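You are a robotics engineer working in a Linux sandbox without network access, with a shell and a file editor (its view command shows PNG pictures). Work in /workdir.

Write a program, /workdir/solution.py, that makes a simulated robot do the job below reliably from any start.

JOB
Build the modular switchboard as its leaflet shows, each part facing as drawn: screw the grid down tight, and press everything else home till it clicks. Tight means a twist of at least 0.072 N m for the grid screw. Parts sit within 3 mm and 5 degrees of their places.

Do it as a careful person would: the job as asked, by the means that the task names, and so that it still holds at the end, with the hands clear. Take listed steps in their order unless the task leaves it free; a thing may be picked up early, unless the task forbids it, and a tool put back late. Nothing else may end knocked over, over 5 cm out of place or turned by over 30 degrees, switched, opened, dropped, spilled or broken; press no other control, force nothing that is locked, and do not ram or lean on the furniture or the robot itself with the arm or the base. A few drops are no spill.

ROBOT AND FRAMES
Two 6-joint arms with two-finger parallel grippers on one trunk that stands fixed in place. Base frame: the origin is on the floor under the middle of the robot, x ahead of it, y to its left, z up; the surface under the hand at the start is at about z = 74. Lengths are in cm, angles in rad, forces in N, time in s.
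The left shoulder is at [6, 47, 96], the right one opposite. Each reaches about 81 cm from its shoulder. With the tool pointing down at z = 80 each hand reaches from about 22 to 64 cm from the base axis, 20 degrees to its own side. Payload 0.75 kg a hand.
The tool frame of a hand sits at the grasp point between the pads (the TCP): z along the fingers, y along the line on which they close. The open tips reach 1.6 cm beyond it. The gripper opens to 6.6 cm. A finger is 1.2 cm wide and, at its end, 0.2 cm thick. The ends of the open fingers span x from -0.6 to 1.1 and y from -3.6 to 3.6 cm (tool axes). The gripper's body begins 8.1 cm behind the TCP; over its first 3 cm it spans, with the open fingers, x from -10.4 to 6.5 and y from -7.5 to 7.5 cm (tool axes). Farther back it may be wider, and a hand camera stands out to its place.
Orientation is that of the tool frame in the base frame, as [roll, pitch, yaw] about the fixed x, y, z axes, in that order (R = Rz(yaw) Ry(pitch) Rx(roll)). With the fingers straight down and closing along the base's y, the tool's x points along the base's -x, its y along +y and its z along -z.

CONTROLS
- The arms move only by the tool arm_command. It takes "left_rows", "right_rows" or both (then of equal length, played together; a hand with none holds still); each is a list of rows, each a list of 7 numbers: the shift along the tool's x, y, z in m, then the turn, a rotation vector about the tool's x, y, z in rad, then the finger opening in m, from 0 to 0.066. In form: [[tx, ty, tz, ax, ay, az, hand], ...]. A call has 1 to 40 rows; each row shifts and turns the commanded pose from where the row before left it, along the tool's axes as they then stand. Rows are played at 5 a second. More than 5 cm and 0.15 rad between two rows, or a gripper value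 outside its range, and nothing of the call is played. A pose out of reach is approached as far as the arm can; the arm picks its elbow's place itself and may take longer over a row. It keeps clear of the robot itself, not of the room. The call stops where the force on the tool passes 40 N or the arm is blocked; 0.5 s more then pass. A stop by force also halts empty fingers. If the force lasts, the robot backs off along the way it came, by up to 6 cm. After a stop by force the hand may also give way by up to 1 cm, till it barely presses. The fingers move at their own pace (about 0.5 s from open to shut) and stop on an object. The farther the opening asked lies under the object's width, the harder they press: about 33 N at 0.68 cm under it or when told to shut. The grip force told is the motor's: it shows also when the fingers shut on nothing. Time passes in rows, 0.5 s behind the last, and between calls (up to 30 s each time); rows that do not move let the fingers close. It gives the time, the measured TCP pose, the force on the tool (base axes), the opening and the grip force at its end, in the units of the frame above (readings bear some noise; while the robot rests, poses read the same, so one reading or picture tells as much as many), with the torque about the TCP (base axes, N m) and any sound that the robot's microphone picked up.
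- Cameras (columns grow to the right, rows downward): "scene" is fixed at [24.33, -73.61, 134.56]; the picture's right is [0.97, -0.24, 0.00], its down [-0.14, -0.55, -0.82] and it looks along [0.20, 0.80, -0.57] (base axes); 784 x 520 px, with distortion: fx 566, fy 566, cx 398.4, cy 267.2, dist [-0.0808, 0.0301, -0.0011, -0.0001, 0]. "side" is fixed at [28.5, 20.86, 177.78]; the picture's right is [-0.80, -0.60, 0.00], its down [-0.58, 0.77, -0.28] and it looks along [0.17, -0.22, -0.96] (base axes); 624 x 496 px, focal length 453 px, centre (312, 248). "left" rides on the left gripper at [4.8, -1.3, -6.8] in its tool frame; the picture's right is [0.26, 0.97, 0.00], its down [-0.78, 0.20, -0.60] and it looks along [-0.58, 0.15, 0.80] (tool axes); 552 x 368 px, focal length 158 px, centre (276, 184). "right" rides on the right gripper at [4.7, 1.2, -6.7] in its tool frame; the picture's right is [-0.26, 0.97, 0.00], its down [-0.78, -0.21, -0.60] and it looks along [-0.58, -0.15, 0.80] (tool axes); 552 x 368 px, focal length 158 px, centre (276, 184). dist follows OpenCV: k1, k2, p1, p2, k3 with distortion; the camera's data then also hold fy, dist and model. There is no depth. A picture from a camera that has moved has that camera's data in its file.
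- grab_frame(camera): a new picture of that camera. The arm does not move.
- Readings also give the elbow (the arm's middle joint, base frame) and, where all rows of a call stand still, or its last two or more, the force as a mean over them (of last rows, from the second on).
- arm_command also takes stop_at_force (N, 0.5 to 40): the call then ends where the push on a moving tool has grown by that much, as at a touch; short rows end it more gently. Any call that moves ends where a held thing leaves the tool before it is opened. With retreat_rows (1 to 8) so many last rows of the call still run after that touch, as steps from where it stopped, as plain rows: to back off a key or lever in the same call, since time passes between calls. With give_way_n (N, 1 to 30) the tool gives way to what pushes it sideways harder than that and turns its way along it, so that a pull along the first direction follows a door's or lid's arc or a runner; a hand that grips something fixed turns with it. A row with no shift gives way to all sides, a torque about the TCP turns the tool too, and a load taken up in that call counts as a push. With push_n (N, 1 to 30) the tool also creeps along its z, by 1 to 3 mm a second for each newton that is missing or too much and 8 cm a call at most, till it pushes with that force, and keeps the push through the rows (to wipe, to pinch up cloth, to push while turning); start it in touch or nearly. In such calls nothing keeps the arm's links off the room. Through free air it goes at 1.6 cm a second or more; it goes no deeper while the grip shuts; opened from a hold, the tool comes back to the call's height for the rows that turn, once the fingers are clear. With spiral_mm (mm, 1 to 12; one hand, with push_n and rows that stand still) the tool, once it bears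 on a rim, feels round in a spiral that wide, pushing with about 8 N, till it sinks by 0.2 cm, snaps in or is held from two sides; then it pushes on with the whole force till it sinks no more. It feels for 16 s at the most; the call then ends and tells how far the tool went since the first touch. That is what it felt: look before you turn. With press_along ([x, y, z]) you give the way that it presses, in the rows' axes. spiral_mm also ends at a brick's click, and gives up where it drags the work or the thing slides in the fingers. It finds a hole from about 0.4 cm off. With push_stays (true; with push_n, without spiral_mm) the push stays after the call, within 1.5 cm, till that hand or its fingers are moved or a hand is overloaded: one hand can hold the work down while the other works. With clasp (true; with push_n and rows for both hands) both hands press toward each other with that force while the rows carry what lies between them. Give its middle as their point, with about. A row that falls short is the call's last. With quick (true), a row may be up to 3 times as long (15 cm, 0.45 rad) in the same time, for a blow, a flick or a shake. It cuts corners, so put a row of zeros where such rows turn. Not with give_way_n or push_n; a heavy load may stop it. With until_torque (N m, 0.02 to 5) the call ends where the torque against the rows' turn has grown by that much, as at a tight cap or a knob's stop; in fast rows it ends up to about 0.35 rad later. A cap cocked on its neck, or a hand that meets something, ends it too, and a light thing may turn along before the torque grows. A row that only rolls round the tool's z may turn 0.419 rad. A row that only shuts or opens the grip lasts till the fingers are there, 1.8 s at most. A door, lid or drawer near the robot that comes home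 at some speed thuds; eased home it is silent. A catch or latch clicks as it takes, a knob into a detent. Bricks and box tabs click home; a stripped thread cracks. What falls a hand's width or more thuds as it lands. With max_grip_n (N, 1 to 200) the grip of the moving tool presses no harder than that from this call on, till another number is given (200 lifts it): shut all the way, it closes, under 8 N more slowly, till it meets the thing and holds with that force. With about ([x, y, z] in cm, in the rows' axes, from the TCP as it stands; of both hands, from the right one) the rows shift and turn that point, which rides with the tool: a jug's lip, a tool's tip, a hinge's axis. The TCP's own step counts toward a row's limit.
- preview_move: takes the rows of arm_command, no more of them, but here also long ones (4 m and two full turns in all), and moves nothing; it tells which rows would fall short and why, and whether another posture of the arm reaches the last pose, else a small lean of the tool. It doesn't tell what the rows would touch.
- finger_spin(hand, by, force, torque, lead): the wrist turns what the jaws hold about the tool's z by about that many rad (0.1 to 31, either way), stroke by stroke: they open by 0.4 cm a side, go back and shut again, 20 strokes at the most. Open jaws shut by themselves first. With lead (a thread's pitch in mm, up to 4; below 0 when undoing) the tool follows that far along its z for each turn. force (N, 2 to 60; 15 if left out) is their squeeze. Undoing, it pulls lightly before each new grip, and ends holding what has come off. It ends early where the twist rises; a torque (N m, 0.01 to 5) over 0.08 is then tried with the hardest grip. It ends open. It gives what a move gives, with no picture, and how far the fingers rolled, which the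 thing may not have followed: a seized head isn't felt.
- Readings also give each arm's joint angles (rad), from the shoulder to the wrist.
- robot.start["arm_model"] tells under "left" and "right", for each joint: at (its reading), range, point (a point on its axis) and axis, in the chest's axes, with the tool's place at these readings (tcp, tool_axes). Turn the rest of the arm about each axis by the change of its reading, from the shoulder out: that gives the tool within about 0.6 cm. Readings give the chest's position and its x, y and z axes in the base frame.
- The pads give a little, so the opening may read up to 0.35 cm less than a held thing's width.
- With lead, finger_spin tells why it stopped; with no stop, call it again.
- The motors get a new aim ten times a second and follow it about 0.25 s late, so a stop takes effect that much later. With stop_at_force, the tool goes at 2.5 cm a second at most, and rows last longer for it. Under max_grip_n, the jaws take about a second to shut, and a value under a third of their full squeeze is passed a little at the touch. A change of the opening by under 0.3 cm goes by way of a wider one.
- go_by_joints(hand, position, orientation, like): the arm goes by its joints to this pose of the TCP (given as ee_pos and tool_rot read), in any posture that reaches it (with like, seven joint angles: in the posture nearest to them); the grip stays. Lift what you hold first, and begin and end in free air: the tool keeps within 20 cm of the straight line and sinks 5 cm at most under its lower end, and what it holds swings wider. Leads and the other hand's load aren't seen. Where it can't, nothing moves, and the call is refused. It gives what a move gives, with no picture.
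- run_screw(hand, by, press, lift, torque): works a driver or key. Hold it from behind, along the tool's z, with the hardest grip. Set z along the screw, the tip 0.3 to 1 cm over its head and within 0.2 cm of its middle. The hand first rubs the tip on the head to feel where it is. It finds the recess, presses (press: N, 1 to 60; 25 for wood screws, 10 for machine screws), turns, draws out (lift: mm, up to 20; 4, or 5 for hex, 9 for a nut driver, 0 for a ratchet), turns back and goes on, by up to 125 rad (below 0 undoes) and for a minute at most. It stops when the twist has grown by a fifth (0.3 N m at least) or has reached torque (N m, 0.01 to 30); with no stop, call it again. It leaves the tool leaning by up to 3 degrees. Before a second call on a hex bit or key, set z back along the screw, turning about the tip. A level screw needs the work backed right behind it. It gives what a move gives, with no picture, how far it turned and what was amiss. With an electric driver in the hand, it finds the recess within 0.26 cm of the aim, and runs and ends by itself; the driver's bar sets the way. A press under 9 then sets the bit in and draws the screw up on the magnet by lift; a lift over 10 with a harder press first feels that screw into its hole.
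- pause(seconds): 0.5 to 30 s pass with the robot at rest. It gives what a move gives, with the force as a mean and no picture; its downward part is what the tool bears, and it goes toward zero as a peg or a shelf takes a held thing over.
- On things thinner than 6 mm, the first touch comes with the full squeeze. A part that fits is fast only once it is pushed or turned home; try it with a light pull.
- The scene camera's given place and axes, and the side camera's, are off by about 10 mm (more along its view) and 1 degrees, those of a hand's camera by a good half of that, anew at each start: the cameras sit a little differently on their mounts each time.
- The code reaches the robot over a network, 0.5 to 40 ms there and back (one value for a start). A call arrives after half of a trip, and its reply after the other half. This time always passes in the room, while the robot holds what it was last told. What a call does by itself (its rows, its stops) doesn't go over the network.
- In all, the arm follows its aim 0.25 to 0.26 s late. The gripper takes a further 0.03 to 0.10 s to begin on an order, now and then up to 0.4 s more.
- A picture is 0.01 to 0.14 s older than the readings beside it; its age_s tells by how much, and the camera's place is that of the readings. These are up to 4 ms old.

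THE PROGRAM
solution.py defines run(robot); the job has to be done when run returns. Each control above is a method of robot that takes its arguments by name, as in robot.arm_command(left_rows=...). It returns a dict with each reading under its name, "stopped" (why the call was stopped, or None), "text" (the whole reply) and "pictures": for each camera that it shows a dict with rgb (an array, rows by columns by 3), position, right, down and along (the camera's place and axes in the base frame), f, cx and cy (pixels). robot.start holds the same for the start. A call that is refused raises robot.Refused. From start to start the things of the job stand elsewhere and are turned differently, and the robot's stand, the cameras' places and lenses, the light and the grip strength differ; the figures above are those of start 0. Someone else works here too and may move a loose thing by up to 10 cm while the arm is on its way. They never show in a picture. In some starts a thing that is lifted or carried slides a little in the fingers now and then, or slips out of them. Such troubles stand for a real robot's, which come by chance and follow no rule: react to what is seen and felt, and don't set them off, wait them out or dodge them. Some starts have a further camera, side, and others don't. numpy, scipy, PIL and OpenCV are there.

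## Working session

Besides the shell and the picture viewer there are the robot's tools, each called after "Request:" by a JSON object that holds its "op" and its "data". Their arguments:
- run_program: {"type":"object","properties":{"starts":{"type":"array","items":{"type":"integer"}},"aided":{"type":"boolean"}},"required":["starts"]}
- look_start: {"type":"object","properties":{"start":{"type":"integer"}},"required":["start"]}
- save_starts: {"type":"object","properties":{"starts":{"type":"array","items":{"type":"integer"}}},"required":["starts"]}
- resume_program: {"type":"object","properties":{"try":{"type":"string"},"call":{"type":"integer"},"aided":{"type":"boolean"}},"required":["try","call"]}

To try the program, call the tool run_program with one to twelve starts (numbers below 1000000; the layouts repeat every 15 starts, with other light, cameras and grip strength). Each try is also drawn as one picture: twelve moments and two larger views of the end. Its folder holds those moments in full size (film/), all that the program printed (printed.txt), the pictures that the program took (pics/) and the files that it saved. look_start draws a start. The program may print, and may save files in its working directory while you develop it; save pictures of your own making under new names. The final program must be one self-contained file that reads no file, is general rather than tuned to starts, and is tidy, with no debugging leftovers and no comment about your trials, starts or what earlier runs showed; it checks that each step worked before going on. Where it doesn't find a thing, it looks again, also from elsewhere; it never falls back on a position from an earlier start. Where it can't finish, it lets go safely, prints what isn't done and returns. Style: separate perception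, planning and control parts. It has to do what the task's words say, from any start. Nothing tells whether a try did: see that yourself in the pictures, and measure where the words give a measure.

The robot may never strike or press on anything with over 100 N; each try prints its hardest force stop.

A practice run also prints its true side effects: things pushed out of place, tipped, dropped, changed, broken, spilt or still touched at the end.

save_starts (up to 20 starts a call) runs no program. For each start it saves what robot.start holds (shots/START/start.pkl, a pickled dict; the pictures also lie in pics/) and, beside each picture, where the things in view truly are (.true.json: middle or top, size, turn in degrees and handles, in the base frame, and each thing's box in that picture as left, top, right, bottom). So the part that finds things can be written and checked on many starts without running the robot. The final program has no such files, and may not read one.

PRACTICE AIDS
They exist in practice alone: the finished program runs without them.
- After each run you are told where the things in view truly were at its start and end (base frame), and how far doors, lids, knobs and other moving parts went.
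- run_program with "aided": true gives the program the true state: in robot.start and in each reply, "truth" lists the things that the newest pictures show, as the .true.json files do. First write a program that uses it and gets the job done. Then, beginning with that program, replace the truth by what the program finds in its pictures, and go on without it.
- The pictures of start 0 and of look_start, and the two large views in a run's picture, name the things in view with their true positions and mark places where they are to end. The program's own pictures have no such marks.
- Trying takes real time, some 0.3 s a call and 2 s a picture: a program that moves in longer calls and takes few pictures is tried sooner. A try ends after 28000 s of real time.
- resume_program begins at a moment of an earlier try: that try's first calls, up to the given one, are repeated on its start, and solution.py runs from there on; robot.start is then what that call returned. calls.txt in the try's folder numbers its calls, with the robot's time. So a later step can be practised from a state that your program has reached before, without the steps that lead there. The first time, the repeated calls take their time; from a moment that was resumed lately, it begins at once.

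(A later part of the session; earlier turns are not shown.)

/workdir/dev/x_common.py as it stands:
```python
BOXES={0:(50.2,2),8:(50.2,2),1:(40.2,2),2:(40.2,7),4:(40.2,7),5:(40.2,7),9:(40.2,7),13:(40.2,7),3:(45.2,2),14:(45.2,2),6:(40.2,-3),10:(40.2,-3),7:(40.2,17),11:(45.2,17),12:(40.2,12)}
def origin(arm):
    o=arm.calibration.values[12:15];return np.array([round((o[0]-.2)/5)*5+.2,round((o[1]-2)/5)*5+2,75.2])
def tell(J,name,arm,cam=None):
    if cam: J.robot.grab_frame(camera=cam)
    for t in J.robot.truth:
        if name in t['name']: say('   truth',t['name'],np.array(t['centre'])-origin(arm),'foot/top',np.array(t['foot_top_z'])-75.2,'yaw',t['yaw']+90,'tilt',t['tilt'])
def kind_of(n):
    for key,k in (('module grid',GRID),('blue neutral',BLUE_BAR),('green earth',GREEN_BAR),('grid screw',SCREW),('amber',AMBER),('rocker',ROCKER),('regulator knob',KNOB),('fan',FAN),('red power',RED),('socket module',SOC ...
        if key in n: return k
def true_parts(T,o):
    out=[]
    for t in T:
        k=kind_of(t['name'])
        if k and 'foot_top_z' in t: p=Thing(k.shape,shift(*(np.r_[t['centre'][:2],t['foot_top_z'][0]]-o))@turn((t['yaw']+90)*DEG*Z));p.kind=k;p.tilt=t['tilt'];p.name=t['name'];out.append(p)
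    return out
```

Request:
{"op": "run_program", "data": {"starts": [114,115,116,117,118,119,120,121,122,123]}}

```text
start 114: the program ran to its end; ended at 1860 s after 1420 calls; force stops 0; side effects: none; picture: runs/070_start114/film.png
truly, at the start (base frame, cm): grey module grid middle [36.2, 34.0, 77.6], turned -90.0 degrees; blue neutral bar middle [52.2, -13.5, 75.9], turned -90.0 degrees; green earth bar middle [57.2, -13.5, 75.9], turned -90.0 degrees; amber indicator module middle [41.0, -18.3, 76.9], turned -97.0 degrees; white rocker switch middle [29.9, -9.7, 76.9], turned 5.0 degrees; white rocker switch middle [47.9, -8.8, 76.9], turned 24.0 degrees; white rocker switch middle [39.0, -32.3, 76.9], turned 89.0 degrees; fan regulator middle [40.6, -24.9, 77.4], turned 131.0 degrees; red power switch middle [33.5, -23.5, 76.9], turned -141.0 degrees; socket module middle [48.2, -20.5, 76.9], turned -90.0 degrees; cream blank module middle [28.9, -31.3, 76.9], turned 97.0 degrees; white rocker switch middle [36.7, -9.1, 76.9], turned 13.0 degrees; grey bell push middle [50.2, -29.9, 76.9], turned 37.0 degrees; white cover plate middle [51.8, 34.0, 77.7], turned -90.0 degrees; black regulator knob middle [53.8, -6.7, 75.9], turned -154.0 degrees; wooden wall box middle [40.2, 7.0, 77.7], turned -90.0 degrees
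truly, at the end (base frame, cm): grey module grid middle [40.2, 6.9, 79.5], turned -90.0 degrees; blue neutral bar middle [43.1, 6.9, 76.5], turned -90.0 degrees; green earth bar middle [37.1, 6.9, 76.5], turned -89.0 degrees; amber indicator module middle [43.6, 12.5, 79.4], turned 90.0 degrees; white rocker switch middle [43.5, 10.3, 79.4], turned -90.0 degrees; white rocker switch middle [36.8, 3.5, 79.4], turned -90.0 degrees; white rocker switch middle [43.5, 8.0, 79.4], turned -90.0 degrees; fan regulator middle [43.5, 2.4, 79.9], turned -90.0 degrees; red power switch middle [36.8, 12.5, 79.4], turned -90.0 degrees; socket module middle [36.8, 9.1, 79.4], turned -90.0 degrees; cream blank module middle [36.8, 5.8, 79.4], turned 90.0 degrees; white rocker switch middle [43.5, 5.8, 79.4], turned -90.0 degrees; grey bell push middle [36.8, 1.3, 79.4], turned -90.0 degrees; white cover plate middle [40.1, 6.9, 80.6], turned 90.0 degrees; black regulator knob middle [43.5, 2.4, 81.8], turned -154.0 degrees; blue plug middle [34.4, -45.2, 75.8], turned -90.0 degrees
A grid screw took a twist of 0.17 N m.
A grid screw took a twist of 0.25 N m.
Trying again, as the socket is not where it was.
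The switchboard is built.

start 115: the program ran to its end; ended at 2104 s after 1553 calls; force stops 0; side effects: none; picture: runs/070_start115/film.png
truly, at the start (base frame, cm): grey module grid middle [36.2, 24.0, 77.6], turned -90.0 degrees; blue neutral bar middle [52.2, -23.5, 75.9], turned -90.0 degrees; green earth bar middle [57.2, -23.5, 75.9], turned -90.0 degrees; grid screw middle [43.0, -42.4, 76.1], turned 106.0 degrees; grid screw middle [29.6, -24.7, 76.1], turned -138.0 degrees; amber indicator module middle [37.9, -25.2, 76.9], turned 108.0 degrees; white rocker switch middle [32.8, -25.9, 76.9], turned 4.0 degrees; white rocker switch middle [40.0, -32.4, 76.9], turned -90.0 degrees; white rocker switch middle [42.5, -19.3, 76.9], turned 107.0 degrees; fan regulator middle [50.3, -39.0, 77.4], turned -120.0 degrees; red power switch middle [29.6, -19.6, 76.9], turned -55.0 degrees; socket module middle [46.9, -25.9, 76.9], turned 57.0 degrees; cream blank module middle [40.1, -36.3, 76.9], turned -90.0 degrees; white rocker switch middle [49.3, -33.4, 76.9], turned 92.0 degrees; grey bell push middle [28.3, -12.6, 76.9], turned -91.0 degrees; white cover plate middle [51.8, 24.0, 77.7], turned -90.0 degrees
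truly, at the end (base frame, cm): grey module grid middle [40.1, -3.1, 79.5], turned -90.0 degrees; blue neutral bar middle [43.2, -3.1, 76.5], turned 90.0 degrees; green earth bar middle [37.2, -3.1, 76.5], turned -90.0 degrees; amber indicator module middle [43.4, 2.5, 79.3], turned 90.0 degrees; white rocker switch middle [43.5, -2.0, 79.4], turned -90.0 degrees; white rocker switch middle [36.8, -6.5, 79.4], turned -90.0 degrees; white rocker switch middle [43.5, -4.2, 79.4], turned -90.0 degrees; fan regulator middle [43.5, -7.6, 79.9], turned -90.0 degrees; red power switch middle [36.8, 2.5, 79.4], turned -90.0 degrees; socket module middle [36.8, -0.9, 79.4], turned -90.0 degrees; cream blank module middle [36.8, -4.2, 79.3], turned 89.0 degrees; white rocker switch middle [43.5, 0.3, 79.4], turned -90.0 degrees; grey bell push middle [36.8, -8.7, 79.4], turned -90.0 degrees; white cover plate middle [40.2, -3.1, 80.6], turned 90.0 degrees; black regulator knob middle [43.5, -7.6, 81.8], turned 178.0 degrees; red plug middle [34.4, -48.6, 75.8], turned -90.0 degrees
A grid screw took a twist of 0.15 N m.
A grid screw took a twist of 0.17 N m.
The switchboard is built.

start 116: the program ran to its end; ended at 2155 s after 1486 calls; force stops 1, the hardest at 40 N; side effects: none; picture: runs/070_start116/film.png
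truly, at the start (base frame, cm): grey module grid middle [41.2, 44.0, 77.6], turned -90.0 degrees; blue neutral bar middle [57.2, -3.5, 75.9], turned -90.0 degrees; green earth bar middle [62.2, -3.5, 75.9], turned -90.0 degrees; grid screw middle [31.6, -17.8, 74.9], turned 118.0 degrees; grid screw middle [31.4, 0.6, 74.9], turned 15.0 degrees; amber indicator module middle [51.1, -4.9, 76.9], turned 86.0 degrees; white rocker switch middle [37.5, 0.0, 76.9], turned -90.0 degrees; white rocker switch middle [40.9, -17.4, 76.9], turned -97.0 degrees; white rocker switch middle [60.9, -20.9, 76.9], turned 99.0 degrees; fan regulator middle [53.2, -18.0, 77.4], turned -90.0 degrees; red power switch middle [33.4, 8.7, 76.9], turned 144.0 degrees; socket module middle [53.2, -10.5, 76.9], turned -90.0 degrees; cream blank module middle [57.3, 3.3, 76.9], turned 59.0 degrees; white rocker switch middle [44.6, -5.3, 76.9], turned 119.0 degrees; grey bell push middle [35.1, -19.5, 76.9], turned 165.0 degrees; white cover plate middle [56.8, 44.0, 77.7], turned -90.0 degrees
truly, at the end (base frame, cm): grey module grid middle [45.2, 17.1, 79.5], turned -90.0 degrees; blue neutral bar middle [48.2, 17.1, 76.5], turned 90.0 degrees; green earth bar middle [42.2, 17.1, 76.5], turned -90.0 degrees; amber indicator module middle [48.5, 22.7, 79.4], turned 90.0 degrees; white rocker switch middle [48.6, 20.4, 79.4], turned -90.0 degrees; white rocker switch middle [48.5, 18.2, 79.4], turned -90.0 degrees; white rocker switch middle [41.8, 13.7, 79.4], turned -91.0 degrees; fan regulator middle [48.5, 12.5, 79.9], turned -90.0 degrees; red power switch middle [41.9, 22.7, 79.4], turned -90.0 degrees; socket module middle [41.8, 19.3, 79.4], turned -90.0 degrees; cream blank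 module middle [41.8, 16.0, 79.3], turned 90.0 degrees; white rocker switch middle [48.5, 15.9, 79.4], turned -90.0 degrees; grey bell push middle [41.8, 11.5, 79.4], turned -90.0 degrees; white cover plate middle [45.2, 17.1, 80.6], turned -90.0 degrees; black regulator knob middle [48.5, 12.5, 81.8], turned -150.0 degrees; yellow plug middle [39.4, -41.8, 75.8], turned -90.0 degrees
Trying again, as the socket or a part beside it lies otherwise than it seemed.
Trying again, as the arm was stopped on its way.
A grid screw took a twist of 0.16 N m.
A grid screw took a twist of 0.21 N m.
The switchboard is built.

start 117: the program ran to its end; ended at 1898 s after 1340 calls; force stops 0; side effects: none; picture: runs/070_start117/film.png
truly, at the start (base frame, cm): grey module grid middle [36.2, 39.0, 77.6], turned -90.0 degrees; blue neutral bar middle [52.2, -8.5, 75.9], turned -90.0 degrees; green earth bar middle [57.2, -8.5, 75.9], turned -90.0 degrees; grid screw middle [47.1, -9.9, 76.1], turned 86.0 degrees; grid screw middle [38.6, -28.3, 76.1], turned 46.0 degrees; amber indicator module middle [39.2, -22.6, 76.9], turned 93.0 degrees; white rocker switch middle [26.4, 5.7, 75.7], turned -9.0 degrees; white rocker switch middle [40.0, -17.4, 76.9], turned -90.0 degrees; white rocker switch middle [30.9, -22.8, 76.9], turned -63.0 degrees; fan regulator middle [48.5, -19.7, 77.4], turned -122.0 degrees; red power switch middle [32.5, -17.4, 76.9], turned -90.0 degrees; socket module middle [32.0, -10.4, 76.9], turned 53.0 degrees; cream blank module middle [28.6, -3.5, 76.9], turned 44.0 degrees; white rocker switch middle [40.2, -9.4, 76.9], turned -89.0 degrees; grey bell push middle [43.7, -5.0, 76.9], turned 71.0 degrees; white cover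 plate middle [51.8, 39.0, 77.7], turned -90.0 degrees
truly, at the end (base frame, cm): grey module grid middle [40.3, 12.0, 79.5], turned -89.0 degrees; blue neutral bar middle [43.2, 12.0, 76.5], turned -89.0 degrees; green earth bar middle [37.2, 11.9, 76.5], turned -89.0 degrees; amber indicator module middle [43.5, 17.7, 79.3], turned 92.0 degrees; white rocker switch middle [43.6, 15.4, 79.4], turned -89.0 degrees; white rocker switch middle [37.0, 8.6, 79.4], turned -89.0 degrees; white rocker switch middle [43.6, 10.9, 79.4], turned -89.0 degrees; fan regulator middle [43.7, 7.6, 79.9], turned -89.0 degrees; red power switch middle [36.8, 17.6, 79.4], turned -89.0 degrees; socket module middle [36.9, 14.2, 79.4], turned -89.0 degrees; cream blank module middle [36.9, 10.8, 79.3], turned -89.0 degrees; white rocker switch middle [43.6, 13.2, 79.4], turned -89.0 degrees; grey bell push middle [37.0, 6.3, 79.4], turned -89.0 degrees; white cover plate middle [40.2, 12.0, 80.6], turned -89.0 degrees; black regulator knob middle [43.7, 7.6, 81.8], turned 60.0 degrees; yellow plug middle [34.4, -46.8, 75.8], turned -90.0 degrees
A grid screw took a twist of 0.15 N m.
A grid screw took a twist of 0.18 N m.
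The switchboard is built.

start 118: the program ran to its end; ended at 1963 s after 1482 calls; force stops 0; side effects: none; picture: runs/070_start118/film.png
truly, at the start (base frame, cm): grey module grid middle [36.2, 34.0, 77.6], turned -90.0 degrees; blue neutral bar middle [52.2, -13.5, 75.9], turned -90.0 degrees; green earth bar middle [57.2, -13.5, 75.9], turned -90.0 degrees; grid screw middle [37.8, -25.2, 76.1], turned -145.0 degrees; amber indicator module middle [38.6, -19.9, 76.9], turned 68.0 degrees; white rocker switch middle [28.3, -3.1, 76.9], turned 47.0 degrees; white rocker switch middle [47.7, -14.3, 76.9], turned 179.0 degrees; white rocker switch middle [37.0, -10.7, 76.9], turned 95.0 degrees; fan regulator middle [50.1, -28.2, 77.4], turned -101.0 degrees; red power switch middle [29.5, -28.8, 76.9], turned 179.0 degrees; socket module middle [48.2, -20.5, 76.9], turned -90.0 degrees; cream blank module middle [32.4, -16.4, 76.9], turned 4.0 degrees; white rocker switch middle [29.3, -9.4, 76.9], turned -11.0 degrees; grey bell push middle [50.6, -5.8, 76.9], turned 3.0 degrees; white cover plate middle [51.8, 34.0, 77.7], turned -90.0 degrees; black regulator knob middle [36.1, -29.3, 75.9], turned -98.0 degrees
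truly, at the end (base frame, cm): grey module grid middle [40.1, 6.9, 79.5], turned -90.0 degrees; blue neutral bar middle [43.1, 6.9, 76.5], turned -90.0 degrees; green earth bar middle [37.1, 6.9, 76.5], turned -89.0 degrees; amber indicator module middle [43.5, 12.5, 79.3], turned -90.0 degrees; white rocker switch middle [43.5, 10.3, 79.4], turned -90.0 degrees; white rocker switch middle [36.8, 3.6, 79.4], turned -90.0 degrees; white rocker switch middle [43.5, 5.8, 79.4], turned -90.0 degrees; fan regulator middle [43.4, 2.4, 79.9], turned -90.0 degrees; red power switch middle [36.8, 12.6, 79.4], turned -91.0 degrees; socket module middle [36.8, 9.2, 79.4], turned -91.0 degrees; cream blank module middle [36.7, 5.8, 79.4], turned 90.0 degrees; white rocker switch middle [43.5, 8.0, 79.4], turned -90.0 degrees; grey bell push middle [36.7, 1.3, 79.4], turned -90.0 degrees; white cover plate middle [40.1, 6.9, 80.6], turned 90.0 degrees; black regulator knob middle [43.4, 2.4, 81.8], turned -42.0 degrees; blue plug middle [34.4, -45.2, 75.8], turned -90.0 degrees
A grid screw took a twist of 0.15 N m.
A grid screw took a twist of 0.21 N m.
The switchboard is built.

start 119: the program ran to its end; ended at 2540 s after 1858 calls; force stops 0; side effects: none; picture: runs/070_start119/film.png
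truly, at the start (base frame, cm): grey module grid middle [41.2, 29.0, 77.6], turned -90.0 degrees; blue neutral bar middle [59.3, -12.6, 75.9], turned -178.0 degrees; green earth bar middle [62.2, -18.5, 75.9], turned -90.0 degrees; grid screw middle [56.5, -5.6, 76.1], turned 154.0 degrees; grid screw middle [39.4, -29.3, 76.1], turned -119.0 degrees; amber indicator module middle [43.8, -17.6, 76.9], turned 70.0 degrees; white rocker switch middle [51.6, -11.9, 76.9], turned 85.0 degrees; white rocker switch middle [52.9, -24.4, 76.9], turned 119.0 degrees; white rocker switch middle [47.5, -34.1, 76.9], turned 29.0 degrees; fan regulator middle [46.2, -23.6, 77.4], turned -103.0 degrees; red power switch middle [31.8, -30.6, 75.7], turned -6.0 degrees; socket module middle [62.0, -36.0, 76.9], turned -131.0 degrees; cream blank module middle [35.3, -14.2, 76.9], turned 66.0 degrees; white rocker switch middle [55.7, -1.1, 76.9], turned -2.0 degrees; grey bell push middle [37.5, -21.2, 76.9], turned -90.0 degrees; white cover plate middle [56.8, 29.0, 77.7], turned -90.0 degrees
truly, at the end (base frame, cm): grey module grid middle [45.2, 2.0, 79.5], turned -90.0 degrees; blue neutral bar middle [48.1, 2.0, 76.5], turned -90.0 degrees; green earth bar middle [42.1, 2.0, 76.5], turned -90.0 degrees; amber indicator module middle [48.6, 7.6, 79.3], turned -90.0 degrees; white rocker switch middle [48.6, 0.9, 79.4], turned -91.0 degrees; white rocker switch middle [48.6, 5.4, 79.4], turned -91.0 degrees; white rocker switch middle [48.6, 3.1, 79.4], turned -90.0 degrees; fan regulator middle [48.5, -2.5, 79.9], turned -90.0 degrees; red power switch middle [41.9, 7.7, 79.4], turned -91.0 degrees; socket module middle [41.9, 4.3, 79.4], turned -91.0 degrees; cream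 blank module middle [41.8, 0.9, 79.3], turned 89.0 degrees; white rocker switch middle [41.8, -1.3, 79.4], turned -91.0 degrees; grey bell push middle [41.8, -3.6, 79.4], turned -91.0 degrees; white cover plate middle [45.2, 2.0, 80.5], turned -91.0 degrees; black regulator knob middle [48.5, -2.5, 81.8], turned -44.0 degrees; blue plug middle [39.4, -50.2, 75.8], turned -90.0 degrees
Trying again, as something keeps the hand from the screwdriver.
Trying again, as something keeps the hand from the screwdriver.
Trying again, as something keeps the hand from the screwdriver.
A grid screw took a twist of 0.17 N m.
A grid screw took a twist of 0.14 N m.
Trying again, as something keeps the hand from the white rocker switch.
The switchboard is built.

start 120: the program ran to its end; ended at 2597 s after 913 calls; force stops 0; side effects: none; picture: runs/070_start120/film.png
truly, at the start (base frame, cm): grey module grid middle [46.2, 29.0, 77.6], turned -90.0 degrees; blue neutral bar middle [63.4, -24.4, 75.9], turned 100.0 degrees; green earth bar middle [64.2, -16.2, 75.9], turned 2.0 degrees; grid screw middle [36.2, -9.9, 74.9], turned 55.0 degrees; grid screw middle [51.0, -24.6, 76.1], turned -160.0 degrees; amber indicator module middle [44.2, -21.4, 76.9], turned 79.0 degrees; white rocker switch middle [48.7, -15.3, 76.9], turned -62.0 degrees; white rocker switch middle [42.2, -14.8, 76.9], turned -164.0 degrees; white rocker switch middle [38.3, -32.8, 76.9], turned 166.0 degrees; fan regulator middle [58.2, -33.0, 77.4], turned -90.0 degrees; red power switch middle [44.9, -34.1, 76.9], turned 104.0 degrees; socket module middle [56.7, -26.5, 76.9], turned -178.0 degrees; cream blank module middle [50.9, -34.8, 76.9], turned 155.0 degrees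; white rocker switch middle [54.9, -19.7, 76.9], turned -4.0 degrees; grey bell push middle [38.5, -21.8, 76.9], turned 4.0 degrees; white cover plate middle [61.8, 29.0, 77.7], turned -90.0 degrees
truly, at the end (base frame, cm): grey module grid middle [46.2, 29.0, 77.6], turned -90.0 degrees; blue neutral bar middle [53.1, 2.0, 76.5], turned -90.0 degrees; green earth bar middle [64.2, -16.2, 75.9], turned 2.0 degrees; grid screw middle [36.2, -9.9, 74.9], turned 55.0 degrees; amber indicator module middle [63.7, -34.3, 76.9], turned 150.0 degrees; white rocker switch middle [62.0, -26.9, 76.9], turned 180.0 degrees; white rocker switch middle [39.6, -6.1, 76.9], turned 0.0 degrees; white rocker switch middle [38.3, -32.8, 76.9], turned 166.0 degrees; fan regulator middle [56.5, -35.5, 77.4], turned -85.0 degrees; red power switch middle [44.9, -34.1, 76.9], turned 104.0 degrees; socket module middle [56.7, -26.5, 76.9], turned -177.0 degrees; cream blank module middle [50.9, -34.8, 76.9], turned 155.0 degrees; white rocker switch middle [54.9, -19.7, 76.9], turned -4.0 degrees; grey bell push middle [38.5, -21.8, 76.9], turned 4.0 degrees; white cover plate middle [61.8, 29.0, 77.7], turned -90.0 degrees; black regulator knob middle [56.1, -12.3, 75.9], turned -59.0 degrees
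Trying again, as the arm was stopped on its way.
Trying again, as the blue neutral bar is nowhere to be seen.
Stopped because the blue neutral bar is nowhere to be seen. Not done: fit the blue neutral bar, fit the green earth bar, fit the module grid, fit the grid screw, fit the grid screw, centre the grid, tighten a grid screw, tighten a grid screw, put the screwdriver back, fit the amber indicator, fit the white rocker switch, fit the white rocker switch, fit the white rocker switch, fit the fan regulator, fit the red power switch, fit the socket, fit the cream blank, fit the white rocker switch, fit the grey bell push, fit the cover plate, fit the regulator knob

start 121: the program ran to its end; ended at 4103 s after 2060 calls; force stops 0; side effects: none; picture: runs/070_start121/film.png
truly, at the start (base frame, cm): grey module grid middle [36.2, 29.0, 77.6], turned -90.0 degrees; blue neutral bar middle [52.2, -18.5, 75.9], turned -90.0 degrees; green earth bar middle [57.2, -18.5, 75.9], turned -90.0 degrees; grid screw middle [46.6, -26.8, 76.1], turned 159.0 degrees; grid screw middle [54.9, -10.8, 76.1], turned 31.0 degrees; amber indicator module middle [36.4, -33.0, 76.9], turned 134.0 degrees; white rocker switch middle [30.6, -13.4, 76.9], turned -138.0 degrees; white rocker switch middle [40.0, -27.4, 76.9], turned -90.0 degrees; white rocker switch middle [26.7, -6.2, 75.7], turned -2.0 degrees; fan regulator middle [51.6, -26.8, 77.4], turned -89.0 degrees; red power switch middle [32.5, -27.4, 76.9], turned -90.0 degrees; socket module middle [42.3, -20.7, 76.9], turned -10.0 degrees; cream blank module middle [29.3, -36.9, 76.9], turned 103.0 degrees; white rocker switch middle [43.4, -14.3, 76.9], turned -132.0 degrees; grey bell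 push middle [33.8, -22.0, 76.9], turned 25.0 degrees; white cover plate middle [51.8, 29.0, 77.7], turned -90.0 degrees
truly, at the end (base frame, cm): grey module grid middle [40.2, 2.0, 79.5], turned -90.0 degrees; blue neutral bar middle [43.1, 2.0, 76.5], turned -90.0 degrees; green earth bar middle [37.1, 2.0, 76.5], turned -91.0 degrees; grid screw middle [40.1, -7.0, 79.3], turned -80.0 degrees; amber indicator module middle [43.6, 7.6, 79.5], turned 90.0 degrees; white rocker switch middle [43.5, 0.8, 79.4], turned -90.0 degrees; white rocker switch middle [43.6, 5.3, 79.4], turned -90.0 degrees; white rocker switch middle [26.7, -6.2, 75.7], turned -2.0 degrees; fan regulator middle [43.5, -2.5, 79.9], turned -90.0 degrees; red power switch middle [36.9, 7.6, 79.4], turned -90.0 degrees; socket module middle [36.9, 4.3, 79.4], turned -91.0 degrees; cream blank module middle [29.3, -36.9, 76.9], turned 103.0 degrees; white rocker switch middle [43.5, 3.1, 79.4], turned -90.0 degrees; grey bell push middle [33.8, -22.0, 76.9], turned 25.0 degrees; white cover plate middle [51.8, 29.0, 77.7], turned -90.0 degrees; black regulator knob middle [55.7, -34.5, 75.9], turned 90.0 degrees
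A grid screw took a twist of 0.21 N m.
A grid screw took a twist of 0.17 N m.
Trying again, as the white rocker switch is not where it was.
Trying again, as the fingers missed the cream blank.
Trying again, as the cream blank is not where it was.
Trying again, as the cream blank is nowhere to be seen.
Trying again, as no hand can take the cream blank where it lies.
Trying again, as the fingers missed the cream blank.
Stopped because the fingers missed the cream blank. Not done: fit the cream blank, fit the white rocker switch, fit the grey bell push, fit the cover plate, fit the regulator knob

start 122: the program ran to its end; ended at 1979 s after 1451 calls; force stops 0; side effects: none; picture: runs/070_start122/film.png
truly, at the start (base frame, cm): grey module grid middle [36.2, 34.0, 77.6], turned -90.0 degrees; blue neutral bar middle [49.0, -8.7, 75.9], turned -26.0 degrees; green earth bar middle [57.2, -13.5, 75.9], turned -90.0 degrees; grid screw middle [55.9, -4.9, 76.1], turned -17.0 degrees; grid screw middle [51.7, -27.5, 76.1], turned 11.0 degrees; amber indicator module middle [29.7, -4.2, 76.9], turned 1.0 degrees; white rocker switch middle [46.8, -15.8, 76.9], turned 17.0 degrees; white rocker switch middle [38.6, -23.8, 76.9], turned -100.0 degrees; white rocker switch middle [30.1, -30.6, 76.9], turned -177.0 degrees; fan regulator middle [39.5, -15.4, 77.4], turned 30.0 degrees; red power switch middle [32.5, -22.4, 76.9], turned -90.0 degrees; socket module middle [31.2, -16.7, 76.9], turned -55.0 degrees; cream blank module middle [35.8, -31.4, 76.9], turned -138.0 degrees; white rocker switch middle [38.8, -8.3, 76.9], turned 104.0 degrees; grey bell push middle [28.5, 17.0, 76.9], turned 129.0 degrees; white cover plate middle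 [51.8, 34.0, 77.7], turned -90.0 degrees
truly, at the end (base frame, cm): grey module grid middle [40.2, 6.9, 79.5], turned -91.0 degrees; blue neutral bar middle [43.1, 6.9, 76.5], turned -90.0 degrees; green earth bar middle [37.1, 6.9, 76.5], turned -90.0 degrees; amber indicator module middle [43.6, 12.5, 79.4], turned -90.0 degrees; white rocker switch middle [36.8, 3.6, 79.4], turned -91.0 degrees; white rocker switch middle [43.5, 8.0, 79.4], turned -90.0 degrees; white rocker switch middle [43.5, 5.8, 79.4], turned -91.0 degrees; fan regulator middle [43.5, 2.4, 79.9], turned -91.0 degrees; red power switch middle [36.9, 12.6, 79.4], turned -91.0 degrees; socket module middle [36.8, 9.2, 79.4], turned -91.0 degrees; cream blank module middle [36.8, 5.9, 79.3], turned -91.0 degrees; white rocker switch middle [43.5, 10.3, 79.4], turned -90.0 degrees; grey bell push middle [36.8, 1.4, 79.4], turned -90.0 degrees; white cover plate middle [40.1, 6.9, 80.6], turned -90.0 degrees; black regulator knob middle [43.5, 2.4, 81.8], turned -162.0 degrees; blue plug middle [34.4, -45.2, 75.8], turned -90.0 degrees
A grid screw took a twist of 0.15 N m.
A grid screw took a twist of 0.15 N m.
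Trying again, as the regulator knob is not where it was.
The switchboard is built.

start 123: the program ran to its end; ended at 3255 s after 2561 calls; force stops 0; side effects: none; picture: runs/070_start123/film.png
truly, at the start (base frame, cm): grey module grid middle [41.2, 29.0, 77.6], turned -90.0 degrees; blue neutral bar middle [33.5, 0.5, 75.9], turned -97.0 degrees; green earth bar middle [62.2, -18.5, 75.9], turned -90.0 degrees; grid screw middle [44.7, -27.7, 76.1], turned 43.0 degrees; grid screw middle [61.9, -38.3, 76.1], turned -48.0 degrees; amber indicator module middle [34.9, -19.5, 76.9], turned -159.0 degrees; white rocker switch middle [57.5, -11.7, 76.9], turned -68.0 degrees; white rocker switch middle [57.2, -18.7, 76.9], turned -156.0 degrees; white rocker switch middle [37.5, -33.6, 76.9], turned -90.0 degrees; fan regulator middle [54.1, -32.8, 77.4], turned -177.0 degrees; red power switch middle [39.8, -15.9, 76.9], turned -7.0 degrees; socket module middle [53.2, -25.5, 76.9], turned -90.0 degrees; cream blank module middle [46.1, -37.3, 76.9], turned 116.0 degrees; white rocker switch middle [47.9, -14.8, 76.9], turned -163.0 degrees; grey bell push middle [35.4, -26.6, 76.9], turned -112.0 degrees; white cover plate middle [56.8, 29.0, 77.7], turned -90.0 degrees
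truly, at the end (base frame, cm): grey module grid middle [45.1, 2.0, 79.5], turned -90.0 degrees; blue neutral bar middle [48.1, 1.9, 76.5], turned 90.0 degrees; green earth bar middle [42.1, 1.9, 76.5], turned -90.0 degrees; amber indicator module middle [48.5, 7.6, 79.4], turned -91.0 degrees; white rocker switch middle [48.5, 0.8, 79.4], turned -90.0 degrees; white rocker switch middle [48.5, 3.1, 79.4], turned -90.0 degrees; white rocker switch middle [48.5, 5.3, 79.4], turned -90.0 degrees; fan regulator middle [48.5, -2.5, 79.9], turned -90.0 degrees; red power switch middle [41.8, 7.6, 79.4], turned -90.0 degrees; socket module middle [41.8, 4.2, 79.4], turned -90.0 degrees; cream blank module middle [41.8, 0.9, 79.3], turned 90.0 degrees; white rocker switch middle [41.8, -1.4, 79.4], turned -91.0 degrees; grey bell push middle [41.8, -3.6, 79.4], turned -91.0 degrees; white cover plate middle [45.1, 1.9, 80.6], turned 90.0 degrees; black regulator knob middle [48.5, -2.5, 81.8], turned 121.0 degrees; blue plug middle [39.4, -50.2, 75.8], turned -90.0 degrees
Trying again, as the grid screw has shifted in the fingers.
Trying again, as the grid screw has shifted in the fingers.
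Trying again, as the fingers missed the grid screw.
Trying again, as the fingers missed the grid screw.
Trying again, as something keeps the hand from the grid screw.
Trying again, as the screw does not go into its hole.
A grid screw took a twist of 0.15 N m.
A grid screw took a twist of 0.17 N m.
Trying again, as the arm was stopped on its way.
The switchboard is built.
```

```bash
cd /workdir; nproc; ls runs/070_start120 runs/070_start121 | head -30; ls runs/070_start120/pics | wc -l; cat dev/x_replay.py; grep -n "def readlog" -A25 dev/S.py; head -c 900 runs/070_start120/calls.txt; ls -la --time-style=full-iso runs/070_*/film.png runs/069_*/film.png | awk '{print $7,$9}'
```

```text
2
runs/070_start120:
calls.txt
film
film.png
pics
printed.txt
solution.py

runs/070_start121:
calls.txt
film
film.png
pics
printed.txt
solution.py
540
import sys,time,numpy as np
from dev.S import readlog
LG=readlog(sys.argv[1]);G={'__name__':'sol'};import types;m=types.ModuleType('sol');sys.modules['sol']=m;exec(compile(open('solution.py').read(),'solution.py','exec'),m.__dict__)
if len(sys.argv)>2: exec(sys.argv[2],m.__dict__)
class R:
    class Refused(Exception): pass
    start=LG[0][2];i=0;worst=0
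    def __getattr__(s,name):
        def call(**kw):
            s.i+=1;n,k,r=LG[s.i]
            if n!=name: raise SystemExit(f'diverged at {s.i} of {len(LG)}: {name} for {n}; worst {s.worst}')
            for key in kw:
                if isinstance(kw[key],list):
                    if np.shape(kw[key])!=np.shape(k[key]): raise SystemExit(f'shape at {s.i}; worst {s.worst}')
                    s.worst=max(s.worst,abs(np.array(kw[key])-k[key]).max())
            if isinstance(r,str): raise s.Refused(r)
            return r
        return call
r=R();m.run(r);print(r.i,len(LG),r.worst)
11:def readlog(run,_=None):
12-    f=open(glob.glob(f'/workdir/runs/{run}*/log.pkl')[0] if '_' not in run else f'/workdir/runs/{run}/log.pkl','rb');out=[]
13-    while True:
14-        try: n,kw,r=pickle.load(f)
15-        except EOFError: return out
16-        if n!='start' and isinstance(r,dict):
17-            if r.get('pictures'): r['pictures']={k:Lazy(v) for k,v in r['pictures'].items()}
18-        out.append((n,kw,r))
19-def overlay(pic,things,others=(),sc=2,fingers=False):
20-    im=cv2.resize(np.clip(pic.rgb,0,255).astype(np.uint8),None,fx=sc,fy=sc,interpolation=cv2.INTER_CUBIC)
21-    if fingers: cv2.drawContours(im,cv2.findContours(cv2.resize(pic.fingers.astype(np.uint8),None,fx=sc,fy=sc),cv2.RETR_LIST,1)[0],-1,(255,0,255),1)
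22-    for t in things:
23-        for u in pic.project(edge_points(pic,t,[o for o in (*things,*others) if o is not t],4)[0]): cv2.circle(im,tuple(np.round(((u+.5)*sc-.5)*16).astype(int)),14,(0,255,255),-1,cv2.LINE_AA,4)
24-    return im
25-def P4(p,R):
26-    T=np.eye(4);T[:3,:3]=R;T[:3,3]=p;return T
27-exec(open('/workdir/dev/x_common.py').read())
28-class Stub:
29-    def __init__(s,st): s.start=st
30-def replay(run,n=None,cal=None):
31-    """pictures of a run with the calibration applied; each has .other (tool of the other arm), .truth, .call"""
32-    LG=readlog(run);cal=cal or (f'/workdir/runs/{run}/cal.pkl' if n is None else None)
33-    st=LG[0][2] if n is None else pickle.load(open(f'/workdir/shots/{n}/start.pkl','rb'));A={s:Arm(Stub(st),s,[]) for s in('left','right')};out=[]
34-    for a,c in zip(A.values(),pickle.load(open(cal or f'/workdir/dev/cal{n}.pkl','rb'))):
35-        c['linkage']=a.linkage;a.calibration.__dict__.update(c)
36-    for i,(name,kw,r) in enumerate(LG):
1 1.2 s arm_command
2 4.7 s arm_command
3 5.8 s arm_command
4 8.1 s arm_command
5 11.8 s arm_command
6 13.5 s arm_command
7 13.5 s grab_frame
8 15.1 s arm_command
9 15.1 s grab_frame
10 16.6 s arm_command
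11 16.6 s grab_frame
12 20.1 s arm_command
13 20.1 s grab_frame
14 23.1 s arm_command
15 23.9 s go_by_joints
16 23.9 s grab_frame
17 26.5 s arm_command
18 27.2 s go_by_joints
19 27.2 s grab_frame
20 30.1 s arm_command
21 30.8 s go_by_joints
22 30.8 s grab_frame
23 33.8 s arm_command
24 34.6 s go_by_joints
25 34.6 s grab_frame
26 39.3 s arm_command
27 40.0 s go_by_joints
28 40.0 s grab_frame
29 43.4 s arm_command
30 44.1 s go_by_joints
31 44.1 s grab_frame
32 48.1 s arm_command
33 48.9 s go_by_joints
34 48.9 s grab_frame
35 51.6 s arm_command
36 52.3 s go_by_joints
37 52.3 s grab_frame
38 55.2 s arm_command
39 55.9 s go_by_joints
40 55.9 s grab_frame
41 61.2 s arm_command
42 61.9 s go_by00:00:00.000000000 runs/069_start102/film.png
00:00:00.000000000 runs/069_start103/film.png
00:00:00.000000000 runs/069_start104/film.png
00:00:00.000000000 runs/069_start105/film.png
00:00:00.000000000 runs/069_start106/film.png
00:00:00.000000000 runs/069_start107/film.png
00:00:00.000000000 runs/069_start108/film.png
00:00:00.000000000 runs/069_start109/film.png
00:00:00.000000000 runs/069_start110/film.png
00:00:00.000000000 runs/069_start111/film.png
00:00:00.000000000 runs/069_start112/film.png
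00:00:00.000000000 runs/069_start113/film.png
00:00:00.000000000 runs/070_start114/film.png
00:00:00.000000000 runs/070_start115/film.png
00:00:00.000000000 runs/070_start116/film.png
00:00:00.000000000 runs/070_start117/film.png
00:00:00.000000000 runs/070_start118/film.png
00:00:00.000000000 runs/070_start119/film.png
00:00:00.000000000 runs/070_start120/film.png
00:00:00.000000000 runs/070_start121/film.png
00:00:00.000000000 runs/070_start122/film.png
00:00:00.000000000 runs/070_start123/film.png
```

```bash
cd /workdir && ls runs/070_start120/pics | grep -v json | tr '\n' ' ' | sed 's/\.png//g;s/\.jpg//g' | head -c 1500; echo; ls runs/070_start121/pics | grep -v json | wc -l; awk '{d=$2-p; p=$2; if (d>9) printf "%s:%s(+%.0f) ", $1,$2,d}' runs/070_start120/calls.txt | head -c 700; echo; awk '{d=$2-p; p=$2; if (d>9) printf "%s:%s(+%.0f) ", $1,$2,d}' runs/070_start121/calls.txt | head -c 1500; echo; sed -n 284,420p src/f_job.py | grep -v "#dbg"
```

```text
000_left 000_right 000_scene 000_side 009_left 011_left 013_left 016_left 019_left 023_left 026_left 030_left 034_left 037_left 041_left 044_left 048_left 052_left 055_left 059_left 062_left 066_left 069_left 073_left 080_right 082_right 084_right 087_right 090_right 094_right 097_right 101_right 105_right 108_right 112_right 115_right 119_right 122_right 126_right 129_right 132_right 136_right 139_right 142_right 146_right 149_right 152_right 156_right 159_right 163_right 167_right 173_right 177_right 187_right 191_right 194_right 199_right 202_right 213_right 216_right 223_right 226_right 237_right 240_right 245_right 248_right 259_right 262_right 269_right 273_right 274_right 280_right 290_right 293_right 296_right 300_right 303_right 306_right 309_right 312_right 318_left 321_left 324_left 328_left 331_left 336_right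 340_right 343_right 346_right 349_right 352_right 358_left 363_right 367_right 370_right 376_left 379_left 382_left 386_left 391_right 394_right 398_right 403_left 406_left 410_left 415_right 418_right 422_right 427_left 430_left 433_left 437_left 440_left 443_left 446_left 449_left 452_left 456_left 459_left 462_left 465_left 468_left 473_right 477_right 480_right 483_right 486_right 489_right 492_right 495_right 498_right 501_right 507_left 510_left 513_left 516_left 519_left 524_right 528_right 533_left 536_left 541_right 546_right 551_left 554_left 557_left 560_left 565_right 571_left 574_left 579_right 583_right 586_right 592_left 595_left 598_left 601_l
525
136:210.9(+34) 158:267.7(+34) 161:305.5(+37) 181:352.6(+24) 203:402.4(+26) 223:450.7(+27) 262:505.9(+10) 274:531.6(+10) 277:548.7(+16) 282:568.9(+14) 294:598.5(+14) 299:616.8(+11) 311:644.5(+12) 314:660.7(+16) 319:679.7(+12) 324:697.7(+13) 327:712.4(+14) 330:728.8(+16) 335:748.5(+14) 338:760.3(+11) 341:773.2(+12) 344:788.2(+14) 349:806.7(+11) 352:821.5(+14) 355:835.2(+13) 360:852.8(+11) 363:865.9(+12) 366:880.0(+13) 371:898.2(+11) 374:912.4(+14) 377:923.4(+10) 382:941.5(+12) 385:954.1(+12) 388:968.7(+14) 391:981.6(+12) 403:1010.1(+10) 406:1022.2(+11) 418:1053.6(+9) 421:1064.7(+10) 438:1106.8(+12) 441:1121.0(+14) 444:1131.2(+9) 453:1148.5(+11) 458:1166.6(+12) 475:1213.0(+10) 478:1226.6(+13) 4
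136:206.0(+26) 774:974.7(+11) 784:998.3(+9) 791:1011.2(+9) 841:1085.0(+9) 895:1162.8(+9) 1298:1715.8(+16) 1310:1747.9(+13) 1313:1761.6(+13) 1316:1773.3(+11) 1319:1783.3(+9) 1331:1813.7(+16) 1334:1828.8(+14) 1337:1843.2(+14) 1340:1857.7(+14) 1349:1897.9(+35) 1363:1955.6(+38) 1377:1986.6(+9) 1380:1997.6(+10) 1383:2009.2(+11) 1386:2022.1(+12) 1389:2033.2(+10) 1392:2044.3(+10) 1413:2090.8(+10) 1416:2102.4(+11) 1452:2194.8(+9) 1455:2208.4(+13) 1458:2220.9(+12) 1485:2288.9(+10) 1488:2301.2(+12) 1491:2311.2(+9) 1497:2330.6(+9) 1500:2344.2(+13) 1503:2356.0(+11) 1508:2375.0(+13) 1511:2388.1(+12) 1514:2398.6(+10) 1517:2416.7(+17) 1530:2446.8(+14) 1542:2476.7(+10) 1545:2493.7(+16) 1557:2527.5(+14) 1562:2548.6(+13) 1565:2564.1(+15) 1568:2576.3(+12) 1571:2593.6(+17) 1574:2609.8(+16) 1577:2624.2(+14) 1589:2649.6(+9) 1592:2660.6(+10) 1595:2672.3(+11) 1598:2687.5(+14) 1601:2703.2(+15) 1604:2717.8(+14) 1616:2751.3(+10) 1619:2766.1(+14) 1622:2777.5(+11) 1625:2791.3(+13) 1628:2806.1(+14) 1631:2816.8(+10) 1643:2846.9(+10) 1648:2870.1(+16) 1651:2886.5(+16) 1655:2899.5(+10) 1667:2931.5(+14) 1670:2947.6(+15) 1673:2958.0(+10) 1682:2982.5(+11) 1685:2997.9(+15) 1688:3014.2(+16) 1700:3053.9(+19) 1704:3073.6(+16) 1707:3087.6(+13) 1712:3110.2(+15) 1724:3144.4(+15) 1727:3159.7(+14) 1730:3171.0(+11) 1733:3182.9(+11) 1736:3193.7(+10) 1739:3207.8(+13) 1742:3220.2(+12) 1754:3243.7(+10) 1766:3277.6(+13) 1769:3290.4(+12) 1781:3325.0(+13) 1784:3339.4(+14) 1787:3350.5(+10) 1799:3381.5(+13) 1802:3391.8(+10) 1805:3
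    def grid(self):
        return next((part for part in self.built if part.kind is GRID), None)

    @property
    def grid_play(self):
        """How the grid is shifted and turned in the box."""
        return shift(*self.grid.pose[:2, 3]) @ turn(yaw_of(self.grid.pose) * Z) if self.grid else shift()

    def landmarks(self, without):
        parts = [part for part in self.built if part is not without]
        modules = [part for part in parts if part.kind in MODULES]
        if len(modules) == len(MODULES):
            parts = [part for part in parts if part not in modules] + [Thing(FULL_ROWS, self.grid_play)]
        return [self.box, *parts]

    def sight_box(self, without=None):
        """A picture placed by the box and what is built into it, and the work frame as the arm has to take it."""
        picture, load = self.arm.picture(), self.arm.load
        expected, others = picture.camera, [part for part in self.parts() if part is without or part in self.loose]
        if load and load.kind is not SCREW:  # a screw cannot be told from the hole behind it
            self.check_hold(picture, over_slot=load.kind in MODULES)
        about_box = lever(picture.eye - BOX_TOP * Z)
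        doubt = self.arm.calibration.doubt(picture.joints) + about_box @ spread(0.15, 0.15, 0, 0, 0, 0.01) @ about_box.T
        veiled = load and load.kind.plate
        if veiled:
            picture.camera = inverse(self.bearing) @ expected
            doubt = about_box @ spread(0.12, 0.12, 0.04, 0.001, 0.001, 0.001) @ about_box.T
        fit = place_camera(picture, doubt, self.landmarks(without), others, load)
        picture.camera = fit.pose if fit.share > 0.5 else expected
        frame = expected @ inverse(picture.camera)
        self.bearing = self.bearing if veiled else frame
        return picture, frame

    def grid_offset(self, pictures):
        """How these pictures show the grid to be shifted and turned against the box's rim."""
        slots, screws = Thing(Shape(SLOT_EDGES), self.grid.pose), self.parts(self.grid)
        for picture in pictures:
            seen = locate_grid(picture, slots, spread(0.1, 0.1, 0.1, 0.01, 0.01, 0.01), screws)
            picture.camera = shift(z=LEDGE_TOP) @ inverse(seen) @ picture.camera
        rim = locate(pictures, Thing(RIM), spread(0.1, 0.1, 0.02, 1e-4, 1e-4, 0.01), (4, 3, 2, 2), screws)
        return difference(inverse(rim.pose), shift()) * [1, 1, 0, 0, 0, 1]

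    def sight_grid(self):
        """Finds how the grid lies in the box from two pictures, one across it and one along it. Gives its offset."""
        pictures = [picture for line in (X, Y) for picture in self.view(BOX_TOP * Z, 13, across=line)]
        if not pictures:
            raise Failure("no camera gets over the box")
        offset = self.grid_offset(pictures)
        self.grid.pose = nudged(shift(z=LEDGE_TOP), offset)
        return offset

    def check_hold(self, picture, over_slot=False):
        """Updates how the working hand holds its load. Over a slot, only a plain swing in the fingers is believed."""
        load = self.arm.load
        fit, hold = locate_held(picture, load.shape, self.arm.holds)
        if over_slot:
            slid = locate_slid(picture, load.shape, self.arm.holds[0], self.built)
            fit, hold = slid if slid[0].score > fit.score - 0.15 else (fit, hold)
        if self.arm.width > EMPTY and fit.share > 0.45:
            load.pose, self.arm.holds = fit.pose, [hold]
        elif load.kind is not SCREW or abs(self.arm.width - 0.8) > 0.1:  # glare may blot out a screw that is well held
            raise Failure(f"the {load.kind.name} does not sit in the fingers")


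class Builder(Workplace):
    """Takes the parts, puts them into their seats and makes them fast."""

    def place_of(self, seat):
        """The seat's pose; all that the grid bears follows its play."""
        return seat.pose if seat.kind in (GRID, SCREW) else self.grid_play @ seat.pose

    def sight_seat(self, seat):
        """The seat's pose as the working arm has to take it. A screw has to pass the grid's hole first."""
        picture, frame = self.sight_box(seat.part)
        if seat.kind is not SCREW:
            return frame @ self.place_of(seat)
        self.grid.pose = locate_grid(picture, self.grid, spread(0.1, 0.1, *[1e-3] * 3, 0.01), [self.box])
        return frame @ self.grid_play @ seat.pose

    def lift(self, height):
        self.arm.go(within_reach(self.arm, shift(z=height) @ self.arm.tool), 0.25)

    def back_off(self):
        self.arm.go(within_reach(self.arm, backed_off(self.arm.tool, 2.5)), 0.25)

    def take(self, part, carry):
        """Comes down over the part, looking at it on the way, and closes the fingers on it."""
        arm, planned, goal = self.use(carry.arm), part.pose, part.pose @ carry.take
        arm.opening = min(carry.opening + FINGER_GAP, WIDEST)
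        self.travel(within_reach(arm, backed_off(goal, max(2.4, 5 - apply(goal, PAD)[2]))))
        arm.opening = carry.opening
        for rise in (1.6, 0):
            picture = arm.picture()
            self.confirm(part, picture)
            self.review(picture)
            if part.kind.symmetry == ROUND:
                part.pose = part.pose @ turn(yaw_of(inverse(part.pose) @ planned) * Z)
            change = difference(part.pose, planned)
            if self.lost or length(change[:3]) > 1 or length(change[3:]) > 0.3:
                raise Failure(f"the {part.kind.name} or a part beside it lies otherwise than it seemed")
            goal = within_reach(arm, backed_off(part.pose @ carry.take, rise)) if rise else part.pose @ carry.take
            arm.go(goal, 0.2)
            arm.insist(goal)
        if length(difference(arm.tool, goal)[:3]) > 0.4:
            tips = apply(arm.tool, FINGERTIP + np.outer([-1, 1], Y) * (arm.width / 2 + 0.2))
            self.snags += [Thing(SNAG, shift(*tip)) for tip in tips]
            self.lose(part)
            raise Failure(f"something keeps the hand from the {part.kind.name}")
        arm.grip(0, 5, max_grip_n=200)
        if not 0.88 * carry.width - 0.35 < arm.width < max(carry.opening - FINGER_GAP, carry.width) + 0.25:
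            arm.grip(carry.opening)
            self.back_off()
            raise Failure(f"the fingers missed the {part.kind.name}")
        self.loose.remove(part)
        self.snags.clear()
        slip = apply(inverse(arm.tool) @ goal, PAD) - PAD
        arm.load, arm.purchase, part.pose = part, carry.held, shift(slip[0], 0, slip[2]) @ carry.held
        self.lift(1.6)
        unturned = difference(inverse(carry.take), carry.held)
        shares = np.linspace(0, 1, int(length(unturned[3:]) / 0.12) + 1)
        arm.holds = [nudged(part.pose, share * unturned) for share in shares]
        self.check_hold(arm.picture())

    def reconsider(self, part):
        """Fails so that a part which no hand can take, as things seem to lie, is looked at afresh."""
        self.lose(part)
        self.snags.clear()
        raise Failure(f"no hand can take the {part.kind.name} where it lies")
```

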